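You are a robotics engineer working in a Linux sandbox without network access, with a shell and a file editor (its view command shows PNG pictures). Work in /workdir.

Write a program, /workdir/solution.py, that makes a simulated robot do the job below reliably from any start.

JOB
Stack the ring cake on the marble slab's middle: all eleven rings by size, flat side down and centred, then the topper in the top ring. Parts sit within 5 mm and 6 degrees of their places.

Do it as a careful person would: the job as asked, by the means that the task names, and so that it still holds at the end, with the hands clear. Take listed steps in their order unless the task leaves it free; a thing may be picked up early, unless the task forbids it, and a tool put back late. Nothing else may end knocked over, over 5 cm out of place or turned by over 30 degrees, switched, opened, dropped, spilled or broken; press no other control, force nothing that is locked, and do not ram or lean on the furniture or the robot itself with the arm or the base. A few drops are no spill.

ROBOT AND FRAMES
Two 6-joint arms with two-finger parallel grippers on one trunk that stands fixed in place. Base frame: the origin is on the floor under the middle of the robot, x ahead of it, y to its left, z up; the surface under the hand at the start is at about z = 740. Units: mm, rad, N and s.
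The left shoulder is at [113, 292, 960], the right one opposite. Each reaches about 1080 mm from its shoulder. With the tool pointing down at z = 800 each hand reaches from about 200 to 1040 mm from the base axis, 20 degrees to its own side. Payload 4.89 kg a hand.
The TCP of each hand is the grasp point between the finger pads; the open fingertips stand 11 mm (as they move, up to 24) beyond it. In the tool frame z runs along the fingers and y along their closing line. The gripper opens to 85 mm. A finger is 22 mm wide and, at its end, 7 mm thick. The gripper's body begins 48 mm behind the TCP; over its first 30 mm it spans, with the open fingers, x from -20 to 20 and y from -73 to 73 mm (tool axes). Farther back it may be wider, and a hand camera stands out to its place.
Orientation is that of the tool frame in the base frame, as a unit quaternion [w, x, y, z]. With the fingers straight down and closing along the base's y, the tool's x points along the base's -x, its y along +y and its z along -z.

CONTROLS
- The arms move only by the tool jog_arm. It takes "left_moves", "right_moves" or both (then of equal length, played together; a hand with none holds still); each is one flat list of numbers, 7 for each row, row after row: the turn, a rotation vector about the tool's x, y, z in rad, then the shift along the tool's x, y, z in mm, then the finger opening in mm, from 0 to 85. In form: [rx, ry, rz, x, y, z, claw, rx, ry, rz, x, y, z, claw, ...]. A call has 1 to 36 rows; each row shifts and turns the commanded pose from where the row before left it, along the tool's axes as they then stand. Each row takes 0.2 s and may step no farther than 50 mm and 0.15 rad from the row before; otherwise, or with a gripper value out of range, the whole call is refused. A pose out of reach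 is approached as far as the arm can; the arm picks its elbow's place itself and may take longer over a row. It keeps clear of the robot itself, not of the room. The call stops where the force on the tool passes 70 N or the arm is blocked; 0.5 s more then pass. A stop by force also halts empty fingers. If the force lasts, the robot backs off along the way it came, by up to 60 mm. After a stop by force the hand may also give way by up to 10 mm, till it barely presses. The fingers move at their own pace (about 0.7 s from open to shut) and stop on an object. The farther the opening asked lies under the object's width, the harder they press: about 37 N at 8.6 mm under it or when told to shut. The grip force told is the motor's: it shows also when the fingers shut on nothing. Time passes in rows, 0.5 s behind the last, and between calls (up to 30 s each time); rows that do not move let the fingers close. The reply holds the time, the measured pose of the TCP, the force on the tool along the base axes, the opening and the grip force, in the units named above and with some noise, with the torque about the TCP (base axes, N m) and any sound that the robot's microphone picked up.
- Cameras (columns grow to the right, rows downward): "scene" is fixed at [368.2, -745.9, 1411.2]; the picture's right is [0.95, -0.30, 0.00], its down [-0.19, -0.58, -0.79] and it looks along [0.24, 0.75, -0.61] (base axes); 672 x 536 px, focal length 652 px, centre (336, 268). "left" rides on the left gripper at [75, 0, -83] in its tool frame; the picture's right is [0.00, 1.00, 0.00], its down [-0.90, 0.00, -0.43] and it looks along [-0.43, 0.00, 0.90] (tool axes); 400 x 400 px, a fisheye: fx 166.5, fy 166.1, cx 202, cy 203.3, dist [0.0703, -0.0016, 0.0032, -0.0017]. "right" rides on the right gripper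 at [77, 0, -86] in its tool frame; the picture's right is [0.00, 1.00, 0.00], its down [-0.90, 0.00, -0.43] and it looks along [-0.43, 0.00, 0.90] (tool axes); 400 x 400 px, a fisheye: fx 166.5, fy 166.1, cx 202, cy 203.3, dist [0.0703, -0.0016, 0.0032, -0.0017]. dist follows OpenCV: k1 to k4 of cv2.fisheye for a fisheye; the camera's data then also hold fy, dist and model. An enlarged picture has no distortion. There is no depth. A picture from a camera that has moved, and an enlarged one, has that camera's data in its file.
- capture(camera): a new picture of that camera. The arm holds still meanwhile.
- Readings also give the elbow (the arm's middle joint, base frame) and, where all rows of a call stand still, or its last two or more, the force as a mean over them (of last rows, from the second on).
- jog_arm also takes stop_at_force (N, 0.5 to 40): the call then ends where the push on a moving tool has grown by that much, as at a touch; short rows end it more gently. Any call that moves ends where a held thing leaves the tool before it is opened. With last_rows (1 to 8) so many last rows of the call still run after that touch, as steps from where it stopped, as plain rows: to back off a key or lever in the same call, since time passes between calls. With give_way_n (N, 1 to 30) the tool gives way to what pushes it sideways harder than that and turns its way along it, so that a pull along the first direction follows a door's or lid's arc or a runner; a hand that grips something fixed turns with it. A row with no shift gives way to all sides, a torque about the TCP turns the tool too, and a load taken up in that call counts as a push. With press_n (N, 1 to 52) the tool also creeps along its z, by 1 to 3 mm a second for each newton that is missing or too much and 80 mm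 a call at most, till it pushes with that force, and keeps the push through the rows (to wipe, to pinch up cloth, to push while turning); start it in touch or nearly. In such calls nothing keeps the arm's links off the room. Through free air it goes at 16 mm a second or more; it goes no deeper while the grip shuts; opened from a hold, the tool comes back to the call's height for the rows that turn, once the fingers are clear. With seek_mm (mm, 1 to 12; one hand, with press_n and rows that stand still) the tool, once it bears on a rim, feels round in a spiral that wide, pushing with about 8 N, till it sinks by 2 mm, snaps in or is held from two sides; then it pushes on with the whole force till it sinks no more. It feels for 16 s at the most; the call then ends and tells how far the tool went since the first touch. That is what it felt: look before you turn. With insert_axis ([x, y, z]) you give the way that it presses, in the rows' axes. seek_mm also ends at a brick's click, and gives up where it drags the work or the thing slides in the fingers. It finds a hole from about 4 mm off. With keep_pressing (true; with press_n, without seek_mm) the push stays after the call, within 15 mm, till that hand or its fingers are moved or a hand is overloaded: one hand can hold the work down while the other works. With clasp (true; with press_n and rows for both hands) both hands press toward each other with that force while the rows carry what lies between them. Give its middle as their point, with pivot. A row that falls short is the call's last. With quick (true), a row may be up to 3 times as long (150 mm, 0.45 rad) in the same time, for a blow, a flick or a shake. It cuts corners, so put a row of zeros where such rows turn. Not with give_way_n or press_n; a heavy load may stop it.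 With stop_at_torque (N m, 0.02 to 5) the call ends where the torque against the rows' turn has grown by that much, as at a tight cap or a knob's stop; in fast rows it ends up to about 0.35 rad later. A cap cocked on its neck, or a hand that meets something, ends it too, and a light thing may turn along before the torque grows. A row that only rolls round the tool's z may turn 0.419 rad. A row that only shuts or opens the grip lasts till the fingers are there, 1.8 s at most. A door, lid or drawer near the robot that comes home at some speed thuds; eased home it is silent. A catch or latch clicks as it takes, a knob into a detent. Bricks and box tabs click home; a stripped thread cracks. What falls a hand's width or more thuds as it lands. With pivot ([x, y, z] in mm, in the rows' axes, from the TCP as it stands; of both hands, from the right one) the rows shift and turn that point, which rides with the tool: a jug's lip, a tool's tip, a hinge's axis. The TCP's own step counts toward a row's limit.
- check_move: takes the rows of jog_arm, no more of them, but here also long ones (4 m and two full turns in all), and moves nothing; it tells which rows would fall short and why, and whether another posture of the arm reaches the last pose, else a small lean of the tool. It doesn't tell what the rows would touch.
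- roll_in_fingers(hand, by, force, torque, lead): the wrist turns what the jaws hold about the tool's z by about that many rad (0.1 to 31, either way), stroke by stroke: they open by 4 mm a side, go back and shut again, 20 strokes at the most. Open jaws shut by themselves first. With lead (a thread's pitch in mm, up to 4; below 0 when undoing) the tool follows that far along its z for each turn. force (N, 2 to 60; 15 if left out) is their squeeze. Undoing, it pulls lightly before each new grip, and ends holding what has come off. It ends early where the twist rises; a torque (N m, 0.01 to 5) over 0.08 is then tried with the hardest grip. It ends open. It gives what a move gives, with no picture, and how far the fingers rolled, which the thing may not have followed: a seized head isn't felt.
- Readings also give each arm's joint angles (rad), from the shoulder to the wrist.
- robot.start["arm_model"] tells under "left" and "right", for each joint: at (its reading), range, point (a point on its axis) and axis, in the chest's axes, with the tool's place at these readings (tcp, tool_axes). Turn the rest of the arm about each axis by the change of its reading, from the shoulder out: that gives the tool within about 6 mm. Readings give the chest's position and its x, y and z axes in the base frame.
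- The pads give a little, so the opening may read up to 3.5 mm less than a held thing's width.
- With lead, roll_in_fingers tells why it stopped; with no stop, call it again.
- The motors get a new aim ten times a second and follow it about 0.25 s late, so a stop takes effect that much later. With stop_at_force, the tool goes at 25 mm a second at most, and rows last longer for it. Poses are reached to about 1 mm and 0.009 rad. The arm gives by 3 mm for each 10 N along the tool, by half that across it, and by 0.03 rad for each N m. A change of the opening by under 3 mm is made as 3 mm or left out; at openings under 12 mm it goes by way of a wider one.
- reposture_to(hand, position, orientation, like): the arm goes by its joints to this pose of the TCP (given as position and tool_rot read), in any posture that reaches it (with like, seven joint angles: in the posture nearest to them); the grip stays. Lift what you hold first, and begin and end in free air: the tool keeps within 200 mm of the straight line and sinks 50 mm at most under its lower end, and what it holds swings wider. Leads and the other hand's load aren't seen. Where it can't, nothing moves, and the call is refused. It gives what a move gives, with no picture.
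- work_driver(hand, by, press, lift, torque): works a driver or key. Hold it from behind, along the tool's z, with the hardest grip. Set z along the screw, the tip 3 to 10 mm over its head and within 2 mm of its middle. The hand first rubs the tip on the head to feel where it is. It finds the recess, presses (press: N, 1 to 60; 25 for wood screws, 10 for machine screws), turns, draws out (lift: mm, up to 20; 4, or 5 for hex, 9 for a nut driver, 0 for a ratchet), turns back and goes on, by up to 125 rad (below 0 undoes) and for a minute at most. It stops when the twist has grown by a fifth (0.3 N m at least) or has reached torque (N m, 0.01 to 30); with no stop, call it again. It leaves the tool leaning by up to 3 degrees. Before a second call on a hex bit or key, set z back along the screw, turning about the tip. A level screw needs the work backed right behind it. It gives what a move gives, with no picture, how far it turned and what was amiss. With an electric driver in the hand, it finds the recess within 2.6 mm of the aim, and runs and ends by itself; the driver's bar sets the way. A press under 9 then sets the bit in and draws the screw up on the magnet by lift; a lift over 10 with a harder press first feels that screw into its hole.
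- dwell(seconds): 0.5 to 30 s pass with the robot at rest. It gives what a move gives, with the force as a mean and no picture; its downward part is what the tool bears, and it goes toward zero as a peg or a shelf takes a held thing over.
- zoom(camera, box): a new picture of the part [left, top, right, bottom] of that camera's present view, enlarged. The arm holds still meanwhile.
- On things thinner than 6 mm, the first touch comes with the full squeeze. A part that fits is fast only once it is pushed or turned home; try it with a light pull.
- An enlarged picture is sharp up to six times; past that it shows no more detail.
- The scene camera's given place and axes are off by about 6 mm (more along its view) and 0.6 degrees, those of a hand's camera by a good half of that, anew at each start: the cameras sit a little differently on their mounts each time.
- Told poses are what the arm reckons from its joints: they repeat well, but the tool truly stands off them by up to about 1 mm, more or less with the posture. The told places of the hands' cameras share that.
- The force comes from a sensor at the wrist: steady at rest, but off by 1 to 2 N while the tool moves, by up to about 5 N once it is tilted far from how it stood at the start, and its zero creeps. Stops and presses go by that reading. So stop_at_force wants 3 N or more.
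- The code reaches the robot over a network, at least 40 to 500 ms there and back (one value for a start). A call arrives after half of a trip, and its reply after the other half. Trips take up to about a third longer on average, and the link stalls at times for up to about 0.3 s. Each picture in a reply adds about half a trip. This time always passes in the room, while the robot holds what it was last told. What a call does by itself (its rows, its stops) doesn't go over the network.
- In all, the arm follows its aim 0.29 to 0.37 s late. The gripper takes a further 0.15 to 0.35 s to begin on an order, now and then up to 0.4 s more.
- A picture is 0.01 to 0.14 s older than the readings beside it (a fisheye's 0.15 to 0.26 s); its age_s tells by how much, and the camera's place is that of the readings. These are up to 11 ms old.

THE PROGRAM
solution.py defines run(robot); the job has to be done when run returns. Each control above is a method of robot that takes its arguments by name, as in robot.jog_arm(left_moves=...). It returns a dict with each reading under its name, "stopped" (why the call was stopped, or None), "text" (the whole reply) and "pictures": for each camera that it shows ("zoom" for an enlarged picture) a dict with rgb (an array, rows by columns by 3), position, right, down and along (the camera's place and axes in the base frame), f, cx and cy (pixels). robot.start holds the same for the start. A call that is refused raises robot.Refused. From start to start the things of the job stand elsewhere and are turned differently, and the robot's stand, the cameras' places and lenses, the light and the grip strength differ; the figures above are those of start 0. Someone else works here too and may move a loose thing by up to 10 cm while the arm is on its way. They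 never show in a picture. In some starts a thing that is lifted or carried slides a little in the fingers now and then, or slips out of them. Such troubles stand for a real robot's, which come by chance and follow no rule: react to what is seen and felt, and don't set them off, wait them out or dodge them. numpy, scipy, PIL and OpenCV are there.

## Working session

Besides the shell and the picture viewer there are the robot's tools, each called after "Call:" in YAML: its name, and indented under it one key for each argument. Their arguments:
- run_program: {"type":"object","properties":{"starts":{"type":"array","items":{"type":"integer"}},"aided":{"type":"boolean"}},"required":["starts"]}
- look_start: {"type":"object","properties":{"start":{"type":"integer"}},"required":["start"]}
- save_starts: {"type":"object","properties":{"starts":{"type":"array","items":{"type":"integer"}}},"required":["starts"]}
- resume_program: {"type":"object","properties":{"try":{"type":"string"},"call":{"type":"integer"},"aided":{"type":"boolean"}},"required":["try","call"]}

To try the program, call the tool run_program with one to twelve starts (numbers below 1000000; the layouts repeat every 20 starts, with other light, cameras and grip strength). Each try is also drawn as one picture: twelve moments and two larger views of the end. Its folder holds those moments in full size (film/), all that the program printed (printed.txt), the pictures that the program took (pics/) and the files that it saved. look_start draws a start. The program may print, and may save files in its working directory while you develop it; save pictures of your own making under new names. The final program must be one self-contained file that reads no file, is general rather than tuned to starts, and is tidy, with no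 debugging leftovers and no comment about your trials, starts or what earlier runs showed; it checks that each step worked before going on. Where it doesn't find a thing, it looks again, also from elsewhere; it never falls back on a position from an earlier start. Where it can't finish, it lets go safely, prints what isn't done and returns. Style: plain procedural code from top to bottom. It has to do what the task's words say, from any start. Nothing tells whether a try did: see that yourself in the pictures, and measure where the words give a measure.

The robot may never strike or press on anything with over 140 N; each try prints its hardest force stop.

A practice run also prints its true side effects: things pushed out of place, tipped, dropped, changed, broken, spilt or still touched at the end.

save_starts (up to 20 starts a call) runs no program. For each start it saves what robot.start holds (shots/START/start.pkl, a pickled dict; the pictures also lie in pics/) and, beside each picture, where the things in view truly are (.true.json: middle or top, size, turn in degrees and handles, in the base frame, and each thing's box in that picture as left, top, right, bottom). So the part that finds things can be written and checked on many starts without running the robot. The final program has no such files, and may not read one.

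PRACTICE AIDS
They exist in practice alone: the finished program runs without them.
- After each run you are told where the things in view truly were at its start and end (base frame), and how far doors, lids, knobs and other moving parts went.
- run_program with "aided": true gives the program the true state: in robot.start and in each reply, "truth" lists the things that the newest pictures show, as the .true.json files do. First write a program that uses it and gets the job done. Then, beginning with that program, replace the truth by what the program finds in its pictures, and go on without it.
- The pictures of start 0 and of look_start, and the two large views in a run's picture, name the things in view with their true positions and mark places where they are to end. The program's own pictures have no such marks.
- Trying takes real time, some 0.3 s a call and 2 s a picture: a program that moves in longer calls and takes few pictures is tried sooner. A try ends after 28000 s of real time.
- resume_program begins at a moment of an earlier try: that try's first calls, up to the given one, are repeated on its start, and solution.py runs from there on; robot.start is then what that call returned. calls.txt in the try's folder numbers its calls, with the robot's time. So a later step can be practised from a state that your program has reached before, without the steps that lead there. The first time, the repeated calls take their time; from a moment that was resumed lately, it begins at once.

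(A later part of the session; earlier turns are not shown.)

View /workdir/pics/a.png

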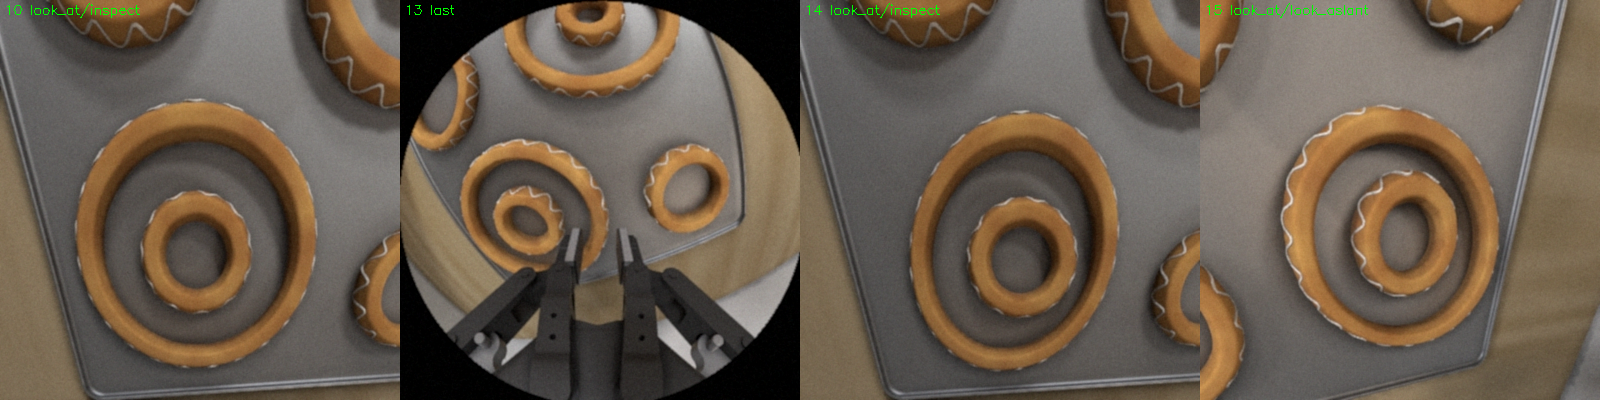

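Call:
resume_program:
  try: "054_start111"
  call: 33
  aided: true

```text
start 111: the program ran to its end; ended at 86 s after 10 calls; force stops 0; side effects: cake ring0 broken; cake ring0 is still touched; picture: runs/055_start111/film.png
truly, at the start (base frame, mm): marble cake slab middle [607.0, -71.0, 749.0], turned -176.0 degrees; cake ring middle [796.0, 275.0, 752.0], turned 90.0 degrees; cake ring middle [797.0, -414.0, 752.0], turned 131.0 degrees; cake ring middle [672.0, 145.0, 752.0], turned 170.0 degrees; cake ring middle [665.0, -276.0, 752.0], turned -149.0 degrees; cake ring middle [811.0, -264.0, 752.0], turned -109.0 degrees; cake ring middle [820.0, 125.0, 752.0], turned -70.0 degrees; cake ring middle [663.0, -450.0, 752.0], turned -29.0 degrees; cake ring middle [650.0, 305.0, 752.0], turned 10.0 degrees; cake ring middle [796.0, 275.0, 752.0], turned 50.0 degrees; cake ring middle [797.0, -414.0, 752.0], turned 91.0 degrees; cake ring middle [672.0, 145.0, 752.0], turned 130.0 degrees; chocolate topper middle [611.0, -367.0, 765.0], turned 91.0 degrees; grey baking sheet middle [738.0, 215.0, 744.0], turned -90.0 degrees; black baking sheet middle [736.0, -349.0, 744.0], turned -89.0 degrees
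truly, at the end (base frame, mm): marble cake slab middle [607.0, -71.0, 749.0], turned -176.0 degrees; cake ring middle [795.0, 275.0, 752.0], turned 90.0 degrees; cake ring middle [797.0, -414.0, 752.0], turned 131.0 degrees; cake ring middle [672.0, 145.0, 752.0], turned 170.0 degrees; cake ring middle [665.0, -276.0, 752.0], turned -149.0 degrees; cake ring middle [811.0, -264.0, 752.0], turned -109.0 degrees; cake ring middle [820.0, 125.0, 752.0], turned -70.0 degrees; cake ring middle [663.0, -450.0, 752.0], turned -29.0 degrees; cake ring middle [650.0, 305.0, 752.0], turned 10.0 degrees; cake ring middle [786.0, 277.0, 752.0], turned 50.0 degrees; cake ring middle [797.0, -414.0, 752.0], turned 91.0 degrees; cake ring middle [672.0, 145.0, 752.0], turned 130.0 degrees; chocolate topper middle [611.0, -367.0, 765.0], turned 91.0 degrees; grey baking sheet middle [738.0, 215.0, 744.0], turned -90.0 degrees; black baking sheet middle [736.0, -349.0, 744.0], turned -89.0 degrees
start 69.6 20.5 0.0 [0.4, -0.8, 0.6] [734.0, 302.3, 768.8] None
jog 72.6 14.4 5.9 [0.1, -0.6, 0.7] [734.0, 302.3, 768.9] None
  dwell 73.8 14.0 5.5 [0.3, -0.5, 0.7] [734.0, 302.3, 768.9] None
  dwell 75.0 14.0 5.8 [0.5, -0.4, 0.8] [734.0, 302.3, 768.9] None
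  dwell 76.2 21.6 0.1 [0.1, -0.6, 0.6] [734.0, 302.2, 769.0] None
  dwell 77.5 13.7 2.5 [0.4, -0.5, 0.5] [734.0, 302.2, 769.0] None
jog 80.5 22.7 0.0 [0.1, -0.6, 0.5] [734.0, 302.1, 769.0] stopped in row 5 (left hand): the held thing left the tool; the commanded pose is now the measured one
  dwell 81.8 13.3 19.0 [0.5, -0.5, 0.8] [734.0, 302.1, 769.0] None
  dwell 83.0 14.4 10.4 [-0.1, -0.2, 0.7] [733.9, 302.1, 769.0] None
  dwell 84.2 11.5 36.6 [0.0, -0.2, 0.5] [733.9, 302.1, 769.0] None
  dwell 85.5 13.7 13.4 [-0.2, -0.6, 0.4] [733.8, 302.1, 769.0] None
```

```bash
cd /workdir; ls; cat mk.sh; wc -l src/*; cat src/a_head.py src/b_move.py
```

```text
__pycache__
base.py
dev.py
dv.py
icing.pkl
lg.sh
lib.py
mk.sh
phase_data.pkl
pics
probe1.py
probe10.py
probe11.py
probe12.py
probe13.py
probe14.py
probe15.py
probe16.py
probe2.py
probe3.py
probe4.py
probe5.py
probe6.py
probe7.py
probe8.py
probe9.py
probe_common.py
runs
sheet.py
shots
sm.sh
solution.py
src
src_old1
src_old2
src_old3
src_old4
st.py
st9.py
start0
sv.py
t1.py
t10.py
t11.py
t12.py
t13.py
t14.py
t15.py
t16.py
t17.py
t18.py
t19.py
t2.py
t20.py
t21.py
t22.py
t23.py
t24.py
t25.py
t26.py
t27.py
t28.py
t29.py
t3.py
t30.py
t31.py
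t32.py
t33.py
t34.py
t4.py
t40.py
t41.py
t42.py
t43.py
t44.py
t45.py
t46.py
t47.py
t48.py
t49.py
t5.py
t50.py
t51.py
t52.py
t6.py
t7.py
t8.py
t9.py
vis.py
cd /workdir; cat src/[a-y]_*.py > sv.py; cat src/*_*.py > solution.py; python3 -m py_compile solution.py
   44 src/a_head.py
  102 src/b_move.py
  352 src/c_see.py
  552 src/d_job.py
   97 src/z_dev.py
 1147 total
"""Stack the ring cake on the middle of the marble slab, then set the topper in the top ring."""
import cv2
import numpy as np
from scipy.optimize import least_squares
from scipy.spatial.transform import Rotation

# Sizes and heights in mm. A ring is named by its outer diameter.
RINGS = (150, 140, 130, 120, 110, 100, 90, 80, 70, 60, 50)
TOPPER = 36
PARTS = (*RINGS, TOPPER)
WALL = 16.0
RING_HEIGHT = 16.0
TOPPER_HEIGHT = 43.0
PEG = 12.0
SHEET_FLOOR = 744.0
SLAB_TOP = 758.0
SLAB_RADIUS = 90.0

# An outline is (heights, radii, side): side is 1 for an outer face and -1 for a hole.
SLAB_OUTLINE = (np.array([-16.0, -1.0]), np.array([SLAB_RADIUS, SLAB_RADIUS]), 1)

SIDE = {"left": 1.0, "right": -1.0}
SHOULDER = (113.0, 292.0)
UP = np.array([0.0, 0.0, 1.0])
LEVEL = np.eye(3)
FINGER_HALF_WIDTH = 11.0
FINGER_THICKNESS = 7.0
CAMERA_IN_TOOL = np.array([76.0, 0.0, -85.0])
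HAND_CORNERS = np.array([[102, 0, -80], [70, 0, -80], [-58, 0, -80], [0, 73, -48], [0, -73, -48],
                         [0, 50, 11], [0, -50, 11], [0, 0, 24]])
PIXEL_BELOW_CAMERA = (202, 129)
LIFT = 35.0

random = np.random.default_rng(0)
readings = {}  # the newest value of each reading
aims = {}      # per hand: the commanded position, axes and opening
mounts = {}    # per hand: shift and turn of its camera against the told mount
slabs = {}     # per hand: the middle of the slab's top as that arm reckons it
surveys = {}   # per hand: its newest wide view of the table
stacked = {}   # per part on the stack, from the bottom up: how far it sits off its place
last_seen = {}  # per part: where its foot was seen last
carriers = {}  # per part on the stack: the hand that put it there
attempts = {}  # per part: the places and directions in which it was gripped
loaded = {}    # per hand that carries a part: the grip, and its pose just after the lift

# ---------------------------------------------------------------- moving

def turn(vector):
    return Rotation.from_rotvec(vector).as_matrix()


def pointing_down(yaw=0.0):
    return turn(yaw * UP) @ np.diag([-1.0, 1.0, -1.0])


def measured_pose(hand):
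    w, x, y, z = readings[hand + "_tool_rot"]
    position = np.array(readings[hand + "_position"], float)
    return position, Rotation.from_quat([x, y, z, w]).as_matrix()


def tip_reach(opening):
    """How far the fingertips stand beyond the TCP at this opening."""
    return float(np.interp(opening, [0, 16, 30, 40, 50, 60, 70, 85],
                           [24.2, 24.1, 23.3, 22.2, 20.7, 18.6, 16.0, 10.6]))


def overreach(hand, position, axes):
    """About how far a pose lies beyond the arm's reach; below 0 where it is within."""
    wrist = position - 242 * axes[:, 2] - (60, SIDE[hand] * 420, 960)
    link = np.cross(axes[:, 2], np.cross(UP, wrist))
    return np.linalg.norm(wrist - 100 * link / np.linalg.norm(link)) - 825


def leg(position=None, axes=None, opening=None, step=40.0):
    """One straight piece of a move; what is left out stays as it is."""
    return position, axes, opening, step


def pause(rows):
    return [leg()] * rows


def move(robot, hand, legs, **options):
    """Run the legs in as few calls as possible. Returns why the arm stopped, or None."""
    position, axes, opening = aims[hand]
    rows = []
    for goal, goal_axes, goal_opening, step in legs:
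        goal = position if goal is None else np.array(goal, float)
        goal_axes = axes if goal_axes is None else goal_axes
        opening = opening if goal_opening is None else goal_opening
        spin = Rotation.from_matrix(axes.T @ goal_axes).as_rotvec()
        count = int(np.ceil(max(1, np.linalg.norm(goal - position) / step - 1e-6,
                                np.linalg.norm(spin) / 0.14)))
        for _ in range(count):
            shift = axes.T @ (goal - position) / count
            rows.append([float(v) for v in (*(spin / count), *shift, opening)])
            axes = axes @ turn(spin / count)
        position, axes = goal, goal_axes
    for first in range(0, len(rows), 36):
        batch = rows[first:first + 36]
        readings.update(robot.jog_arm(**{hand + "_moves": sum(batch, [])}, **options))
        if readings["stopped"]:
            aims[hand] = (*measured_pose(hand), batch[-1][6])
            return readings["stopped"]
    aims[hand] = (position, axes, opening)
    if np.linalg.norm(measured_pose(hand)[0] - position) > 5:
        aims[hand] = (*measured_pose(hand), opening)
        return "the pose was not reached"
    return None


def stack_top():
    return SLAB_TOP + RING_HEIGHT * len(stacked) + (15 if TOPPER in stacked else 0)


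def way_to(hand, goal, axes, opening=None):
    """Legs that take a hand to the goal over the top of the stack."""
    start = aims[hand][0]
    height = max(stack_top() + 70, min(start[2], goal[2]))
    return [leg([*start[:2], max(start[2], height)]),
            leg([*goal[:2], max(goal[2], height)], axes, opening),
            leg(goal)]


def park(robot, hand):
    goal = np.array([450, SIDE[hand] * 380, max(1000, stack_top() + 70)])
    if np.linalg.norm(aims[hand][0] - goal) > 50:
        move(robot, hand, way_to(hand, goal, pointing_down()))


def make_room(robot, hand):
    park(robot, "left" if hand == "right" else "right")


def off_stack(hand, points):
    """About how far points lie outside the stack."""
    radius = 80 - np.maximum(points[..., 2] - SLAB_TOP, 0) * 5 / 16
    sideways = np.linalg.norm(points[..., :2] - slabs[hand][:2], axis=-1) - radius
    return np.maximum(sideways, points[..., 2] - stack_top())


def stack_clearance(hand, position, axes):
    """How far the fingers, the knuckles and the camera of a hand stay from the stack."""
    return off_stack(hand, position + HAND_CORNERS @ axes.T).min()
```

```bash
cd /workdir; cat src/c_see.py
```

```text
# ---------------------------------------------------------------- seeing

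def view_of(picture, hand):
    """A picture with the colour measures that tell cake and chocolate from the rest."""
    view = dict(picture, hand=hand)
    rgb = cv2.GaussianBlur(np.asarray(picture["rgb"], np.float32), (0, 0), 0.7)
    red, green, blue = cv2.split(rgb)
    total = red + green + blue + 30
    view["warm"] = (red - blue) / total
    view["pale"] = -view["warm"]
    view["amber"] = (red - blue) / 255
    view["cocoa"] = 2 * (red - 2 * green + blue) / total
    view["light"] = np.log(total)
    view["icing"] = cv2.morphologyEx(view["pale"], cv2.MORPH_TOPHAT, np.ones((7, 7)))
    return view


def snap(robot, hand, half=None):
    """A view from the hand's camera: the whole fisheye, or enlarged around the point below."""
    if half is None:
        return view_of(robot.capture(camera=hand)["pictures"][hand], hand)
    u, v = PIXEL_BELOW_CAMERA
    reply = robot.zoom(camera=hand, box=[u - half, v - half, u + half, v + half])
    return view_of(reply["pictures"]["zoom"], hand)


def easy_yaw(hand, spot):
    """A turn of the hand that keeps the TCP within reach while its camera is over a far spot."""
    ahead, aside = spot[0] - SHOULDER[0], spot[1] - SIDE[hand] * SHOULDER[1]
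    return 0.0 if np.hypot(ahead + CAMERA_IN_TOOL[0], aside) < 720 else -1.5 * np.sign(aside)


def look_at(robot, hand, spot, distance, half=None, yaw=None, aside=0.0, back=0.0):
    """View a spot from this far above, leaning to the hand's own side or back to the robot."""
    yaw = easy_yaw(hand, spot) if yaw is None else yaw
    tip = turn([-SIDE[hand] * aside, -back, 0])
    axes = tip @ pointing_down(yaw)
    goal = spot + distance * tip @ UP - axes @ CAMERA_IN_TOOL
    while stacked and stack_clearance(hand, goal, axes) < 40:
        goal = goal + 10 * tip @ UP
    move(robot, hand, way_to(hand, goal, axes, None if hand in loaded else 85) + pause(3))
    return snap(robot, hand, half)


def look_aslant(robot, hand, spot, distance):
    """Two slanting views. The arm leans away from the stack, or, far out, away from the walls."""
    side = 1 if abs(spot[1] - slabs[hand][1]) < 170 else -1
    return [look_at(robot, hand, spot, distance, 80, 0.0, side * aside, back)
            for aside, back in ((0.48, 0.15), (-0.15, 0.5))]


def camera_pose(view, mount=None):
    mount = mounts[view["hand"]] if mount is None else mount
    axes = np.stack([view["right"], view["down"], view["along"]], 1)
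    return np.asarray(view["position"], float) + axes @ mount[:3], axes @ turn(mount[3:])


def sample(view, measure, points):
    """A colour measure at points given in the camera's frame; NaN outside the picture."""
    x, y, z = np.moveaxis(points, -1, 0)
    if view.get("dist") is not None:
        radius = np.hypot(x, y) + 1e-9
        angle = np.arctan2(radius, z)
        bent = angle * np.polyval([*view["dist"][::-1], 1], angle ** 2)
        scale = np.where(angle < 1.3, bent / radius, 1e3)
    else:
        scale = 1 / np.maximum(z, 1e-3)
    u = view["cx"] - 0.5 + view["f"] * scale * x
    v = view["cy"] - 0.5 + (view.get("fy") or view["f"]) * scale * y
    return cv2.remap(view[measure], u.astype(np.float32), v.astype(np.float32),
                     cv2.INTER_LINEAR, borderValue=float("nan"))


def circles(view, measure, height, rims, least_step):
    """The best places, as (score, x, y), for concentric rims (radius, side) at this height.

    The score is the share of the rims across which the measure falls toward their side.
    """
    cell = 1.5
    eye, axes = camera_pose(view)
    steps = np.arange(-200, 201) * cell
    x, y = np.meshgrid(eye[0] + steps, eye[1] + steps)
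    plan = sample(view, measure, (np.dstack([x, y, np.full_like(x, height)]) - eye) @ axes)
    plan = cv2.GaussianBlur(plan, (0, 0), 1.0)
    slope = np.nan_to_num(np.gradient(plan)[::-1])
    slope /= np.maximum(cv2.dilate(np.hypot(*slope), np.ones((7, 7))), least_step / 5)
    span = int(max(radius for radius, _ in rims) / cell) + 4
    offset = np.array(np.meshgrid(*[np.arange(-span, span + 1) * cell] * 2))
    distance = np.hypot(*offset) + 1e-6
    kernel = np.zeros_like(offset)
    for radius, side in rims:
        band = np.exp(-0.5 * ((distance - radius) / 1.2) ** 2)
        kernel -= side * band / band.sum() * offset / distance / len(rims)
    score = sum(cv2.filter2D(s.astype(np.float32), -1, k.astype(np.float32),
                             borderType=cv2.BORDER_CONSTANT) for s, k in zip(slope, kernel))
    found = []
    for _ in range(4):
        best = np.unravel_index(score.argmax(), score.shape)
        found.append((float(score[best]), x[best], y[best]))
        score[np.hypot(x - x[best], y - y[best]) < 20] = -1
    return found


def outlines(size):
    """The outlines of a part, with heights counted from its foot."""
    if size == TOPPER:
        return [(np.array([13.0, 18.0, 24.0]), np.array([17.0, 18.0, 16.5]), 1)]
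    heights, inset = np.array([0.0, 6.0, 12.0, 16.0]), np.array([0.0, 0.4, 1.5, 3.5])
    return [(heights, size / 2 - inset, 1), (heights, size / 2 - WALL + inset, -1)]


def candidates(view, size, heights):
    """The best (score, foot) of this part in a view, if it lies at one of these heights."""
    if size == TOPPER:
        measure, middle, rims = "cocoa", 18, [(TOPPER / 2, 1)]
    else:
        measure, middle, rims = "warm", 8, [(size / 2, 1), (size / 2 - WALL, -1)]
    found = [(score, np.array([x, y, height])) for height in heights
             for score, x, y in circles(view, measure, height + middle, rims, 0.1) if score > 0.15]
    return best_apart(found)[:4]


def best_apart(items):
    """Items (score, place, ...) by falling score, without those close to a better one."""
    kept = []
    for item in sorted(items, key=lambda item: -item[0]):
        if all(np.linalg.norm((item[1] - other[1])[:2]) > 15 for other in kept):
            kept.append(item)
    return kept


def best_tilted(views, size, poses):
    """Improve rough poses of a ring (middle, tilt) by trial. Returns the best (score, foot, frame).

    The score tells how clearly a band of cake runs along the ring's wall in the views.
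    """
    angles = np.arange(32) * np.pi / 16
    circle = np.stack([np.cos(angles), np.sin(angles), 0 * angles], 1)
    for spread in (1.0, 0.7, 0.5, 0.3, 0.0):
        frames = turn(poses[:, 3:] @ np.eye(2, 3))
        spokes = circle @ frames.transpose(0, 2, 1)
        wall = poses[:, None, :3] + (size - WALL) / 2 * spokes
        scores = np.minimum(off_stack(views[0]["hand"], wall).min(1) + 5, 0) / 20
        for view in views:
            eye, axes = camera_pose(view)
            points = (wall - eye) @ axes
            across = np.cross(np.roll(spokes, 8, 1) @ axes, points)
            across /= np.linalg.norm(across, axis=2, keepdims=True)
            a, b, c, d = (sample(view, "amber", points + k * across) for k in (-11, -5, 5, 11))
            steps = np.nan_to_num(np.clip(np.array([b - a, c - d]) / 0.12, -0.5, 1))
            scores += steps.mean((0, 2)) / len(views)
        best = np.argsort(-scores)[:200]
        found = [(scores[k], poses[k, :3] - RING_HEIGHT / 2 * frames[k, :, 2], frames[k]) for k in best]
        poses = np.repeat(poses[best], 20, 0)
        poses += spread * random.normal(0, [3, 3, 3, 0.1, 0.1], poses.shape)
    return best_apart(found)[:2]


def poses_against_stack(hand, size):
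    """Rough poses of a ring that stands on the table or the slab and leans on the stack."""
    bearing, distance, floor, tilt = random.uniform(
        [0, 50, SHEET_FLOOR - 4, 0.1], [2 * np.pi, SLAB_RADIUS + size / 2, SLAB_TOP + 2, 1.2], (30000, 4)).T
    x, y, _ = slabs[hand]
    return np.stack([x + distance * np.cos(bearing), y + distance * np.sin(bearing),
                     floor + size / 2 * np.sin(tilt) + RING_HEIGHT / 2 * np.cos(tilt),
                     -tilt * np.sin(bearing), tilt * np.cos(bearing)], 1)


def poses_around(spot):
    return random.uniform([-20, -20, -10, -0.9, -0.9], [20, 20, 35, 0.9, 0.9], (20000, 5)) + [*spot, 0, 0]


def trace(view, measure, origin, frame, outline, reach, least_step, mount=None, shoulders=False):
    """Rays, in the camera's frame, to the strongest edge near an outline on each of 120 spokes.

    With shoulders, only those spokes are used on which the ray slants away from the face, so
    that neither the icing nor a ring below makes the edge. Their number is returned too.
    """
    eye, axes = camera_pose(view, mount)
    local_eye = np.linalg.solve(frame, eye - origin)
    angles = np.arange(120) * 2 * np.pi / 120
    spokes = np.stack([np.cos(angles), np.sin(angles), 0 * angles], 1)
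    heights, radii, side = outline
    gain = local_eye[2] / (local_eye[2] - heights)
    centres = local_eye[:2] * (1 - gain[:, None])
    along = spokes[:, :2] @ centres.T
    cuts = along + np.sqrt(np.maximum(along ** 2 - (centres ** 2).sum(1) + (radii * gain) ** 2, 0))
    expected = side * np.max(side * cuts, 1)
    slant = side * (expected - spokes @ local_eye) / local_eye[2]
    used = slant > (-np.inf if not shoulders else 0.3 if side > 0 else 0.07)

    def rays_at(offsets):
        points = spokes[:, None] * (expected[:, None] + side * offsets)[..., None]
        return (points @ frame.T + origin - eye) @ axes

    pitch, width = 0.25, 6
    offsets = np.arange(-reach - 1.5, reach + 1.6, pitch)
    sums = np.pad(np.cumsum(sample(view, measure, rays_at(offsets)), 1), ((0, 0), (1, 0)))
    drop = (2 * sums[:, width:-width] - sums[:, :-2 * width] - sums[:, 2 * width:]) / width
    in_view = np.isfinite(drop).all(1)
    drop = np.nan_to_num(drop)
    best = drop.argmax(1)
    inside = (best > 0) & (best < drop.shape[1] - 1)
    best = np.clip(best, 1, drop.shape[1] - 2)
    before, peak, after = (drop[np.arange(120), best + k] for k in (-1, 0, 1))
    fine = np.clip(0.5 * (before - after) / np.minimum(before - 2 * peak + after, -1e-9), -1, 1)
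    rays = rays_at((offsets[0] + (best + fine + width - 0.5) * pitch)[:, None])[:, 0]
    return rays[used & in_view & inside & (peak > least_step)], used.sum()


def misses(view, rays, origin, frame, outline, mount=None):
    """By how many mm each ray passes clear of an outline."""
    eye, axes = camera_pose(view, mount)
    to_local = np.linalg.inv(frame)
    eye, rays = to_local @ (eye - origin), rays @ (to_local @ axes).T
    heights, radii, side = outline
    run_out = (heights - eye[2]) / rays[:, 2:]
    distance = np.hypot(eye[0] + run_out * rays[:, :1], eye[1] + run_out * rays[:, 1:2])
    return np.min(side * (distance - radii), 1)


def fit(views, measure, shape, guess, slack, reaches, least_step, shoulders=False):
    """Fit shape(values) -> (origin, frame, outlines, mount) to the edges in the views.

    Each value may stray from its guess by about its slack. Returns the values and the share of
    the outlines that the edges bear out.
    """
    guess, slack = np.array(guess, float), np.array(slack, float)
    values = guess

    def errors(trial):
        origin, frame, lines, mount = shape(trial)
        return np.concatenate([misses(view, rays, origin, frame, lines[k], mount)
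                               for view, k, rays, _ in edges])

    def softened(trial, scale):
        miss = errors(trial)
        miss = np.sign(miss) * scale * np.sqrt(np.log1p((miss / scale) ** 2))
        return np.concatenate([miss, (trial - guess) / slack])

    for reach in reaches:
        origin, frame, lines, mount = shape(values)
        edges = [(view, k, *trace(view, measure, origin, frame, line, reach, least_step, mount,
                                  shoulders))
                 for view in views for k, line in enumerate(lines)]
        values = least_squares(softened, values, args=(max(0.6, reach / 6),), x_scale=slack,
                               max_nfev=40).x
    return values, np.sum(np.abs(errors(values)) < 1.5) / max(sum(edge[3] for edge in edges), 1)


def fit_slab(view, guess, reaches=(8, 3, 2.5)):
    def shape(values):
        return np.array([*values, guess[2]]), LEVEL, [SLAB_OUTLINE], None
    values, share = fit([view], "pale", shape, guess[:2], [30, 30], reaches, 0.015)
    return np.array([*values, guess[2]]), share


def fit_part(views, size, foot, frame=LEVEL, reaches=(9, 6, 3, 2), rise=0.01, lean=1e-4, wider=5):
    """A part's foot and frame, how much wider it looks, and the share of it seen.

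    Its height, tilt and width may stray from the guess by about rise, lean and wider.
    """
    def shape(values):
        lines = [(heights, radii + values[5] / 2 + side * values[6], side)
                 for heights, radii, side in outlines(size)]
        return foot + values[:3], turn([*values[3:5], 0]) @ frame, lines, None
    values, share = fit(views, "cocoa" if size == TOPPER else "warm", shape, np.zeros(7),
                        [30, 30, rise, lean, lean, wider, 2], reaches, 0.03)
    return *shape(values)[:2], values[5], share


def oval(along, across):
    """The stretch of a ring that is slightly out of round."""
    return np.array([[1 + along, across, 0], [across, 1 - along, 0], [0, 0, 1]])


def fit_pose(views, size, foot, frame):
    """A ring's foot and frame from its shoulders, how much wider it looks, and the share seen."""
    def shape(values):
        lines = [(heights, radii + values[5] / 2, side) for heights, radii, side in outlines(size)]
        return foot + values[:3], turn([*values[3:5], 0]) @ frame @ oval(*values[6:]), lines, None
    values, share = fit(views, "amber", shape, np.zeros(8), [30, 30, 20, 0.2, 0.2, 5, 0.003, 0.003],
                        (8, 5, 3, 2), 0.04, shoulders=True)
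    return foot + values[:3], turn([*values[3:5], 0]) @ frame, values[5], share


def fit_hole(view, size, guess):
    """The foot of the stack's top ring from its hole, how much wider that looks, and the share seen."""
    heights, radii, side = outlines(size)[1]

    def shape(values):
        lines = [(heights, radii + values[2], side)]
        return np.array([*values[:2], guess[2]]), oval(*values[3:]), lines, None
    values, share = fit([view], "amber", shape, [*guess[:2], 1, 0, 0], [30, 30, 2, 0.003, 0.003],
                        (min(14, radii[0] - 2), 6, 3, 2), 0.05)
    return np.array([*values[:2], guess[2]]), 2 * (values[2] - 1), share


def fit_icing(views, size, foot):
    """How far a ring's wavy line of icing lies off this foot, and how clearly it shows there."""
    steps = np.arange(-8, 8.1, 2 / 3)
    shifts = np.stack([grid.ravel() for grid in np.meshgrid(steps, steps, 0)], 1)
    waves, phases = round(0.15 * size + 0.75), np.arange(12)[:, None] * np.pi / 6
    scores = 0
    for view in views:
        eye, axes = camera_pose(view)
        angles = np.arctan2(eye[1] - foot[1], eye[0] - foot[0]) + np.linspace(-1.1, 1.1, 80)
        heights = 8.3 + 5.4 * np.sin(waves * angles + phases)
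        radii = np.interp(heights, *outlines(size)[0][:2]) + 0.5
        line = foot + np.stack([radii * np.cos(angles), radii * np.sin(angles), heights], 2)
        points = ((line - eye) @ axes + (shifts @ axes)[:, None, None]).reshape(-1, len(angles), 3)
        scores += np.nan_to_num(sample(view, "icing", points)).mean(1).reshape(len(shifts), -1)
    contrast = (scores.max(1) - scores.mean(1)) / len(views)
    return shifts[contrast.argmax()], contrast.max()


def lobe_angle(view, size, foot, frame):
    """A ring's wall has eight faint lobes. Returns the angle of one in the ring's frame."""
    eye, axes = camera_pose(view)
    local_eye, wave = frame.T @ (eye - foot), 0
    for outline in outlines(size):
        rays, _ = trace(view, "amber", foot, frame, outline, 3, 0.03)
        bulge = outline[2] * misses(view, rays, foot, frame, outline)
        rays = rays @ axes.T @ frame
        x, y, _ = (local_eye - rays * local_eye[2] / rays[:, 2:]).T
        phases = np.outer(np.arctan2(y, x), [0, 1, 2, 3, 4, 8])
        terms = np.hstack([np.cos(phases), np.sin(phases)])
        weights = np.ones(len(rays))
        for _ in range(4):
            parts = np.linalg.lstsq(terms * weights[:, None], bulge * weights, rcond=1e-3)[0]
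            weights = 1 / np.hypot(1, (bulge - terms @ parts) / 0.25)
        wave += parts[5] + 1j * parts[11]
    return np.angle(wave) / 8


def fit_droop(view, size, held):
    """The angle by which the far side of a pinched ring hangs down."""
    position, axes = measured_pose(view["hand"])
    half_height = RING_HEIGHT / 2 * UP

    def shape(values):
        droop, roll, slide, squash, blur = values
        frame = turn([droop, roll, 0]) @ np.diag([1, squash, -1])
        foot = [slide, 0, held[2]] - half_height + frame @ ([0, held[1], 0] - half_height)
        lines = [(h, radii + side * blur, side) for h, radii, side in outlines(size)]
        return position + axes @ foot, axes @ frame, lines, None
    fits = [fit([view], "warm", shape, [np.sign(held[1]) * droop, 0, 0, 0.8, 0],
                [0.2, 0.05, 1.5, 0.1, 0.5], (12, 8, 4, 2.5), 0.03) for droop in (0.0, 0.25)]
    values, _ = max(fits, key=lambda result: result[1])
    log('  droop', [('%.2f %.2f %.1f %.2f %.1f' % tuple(v), '%.2f' % sh) for v, sh in fits])
    return values[0] * np.sign(held[1])
```

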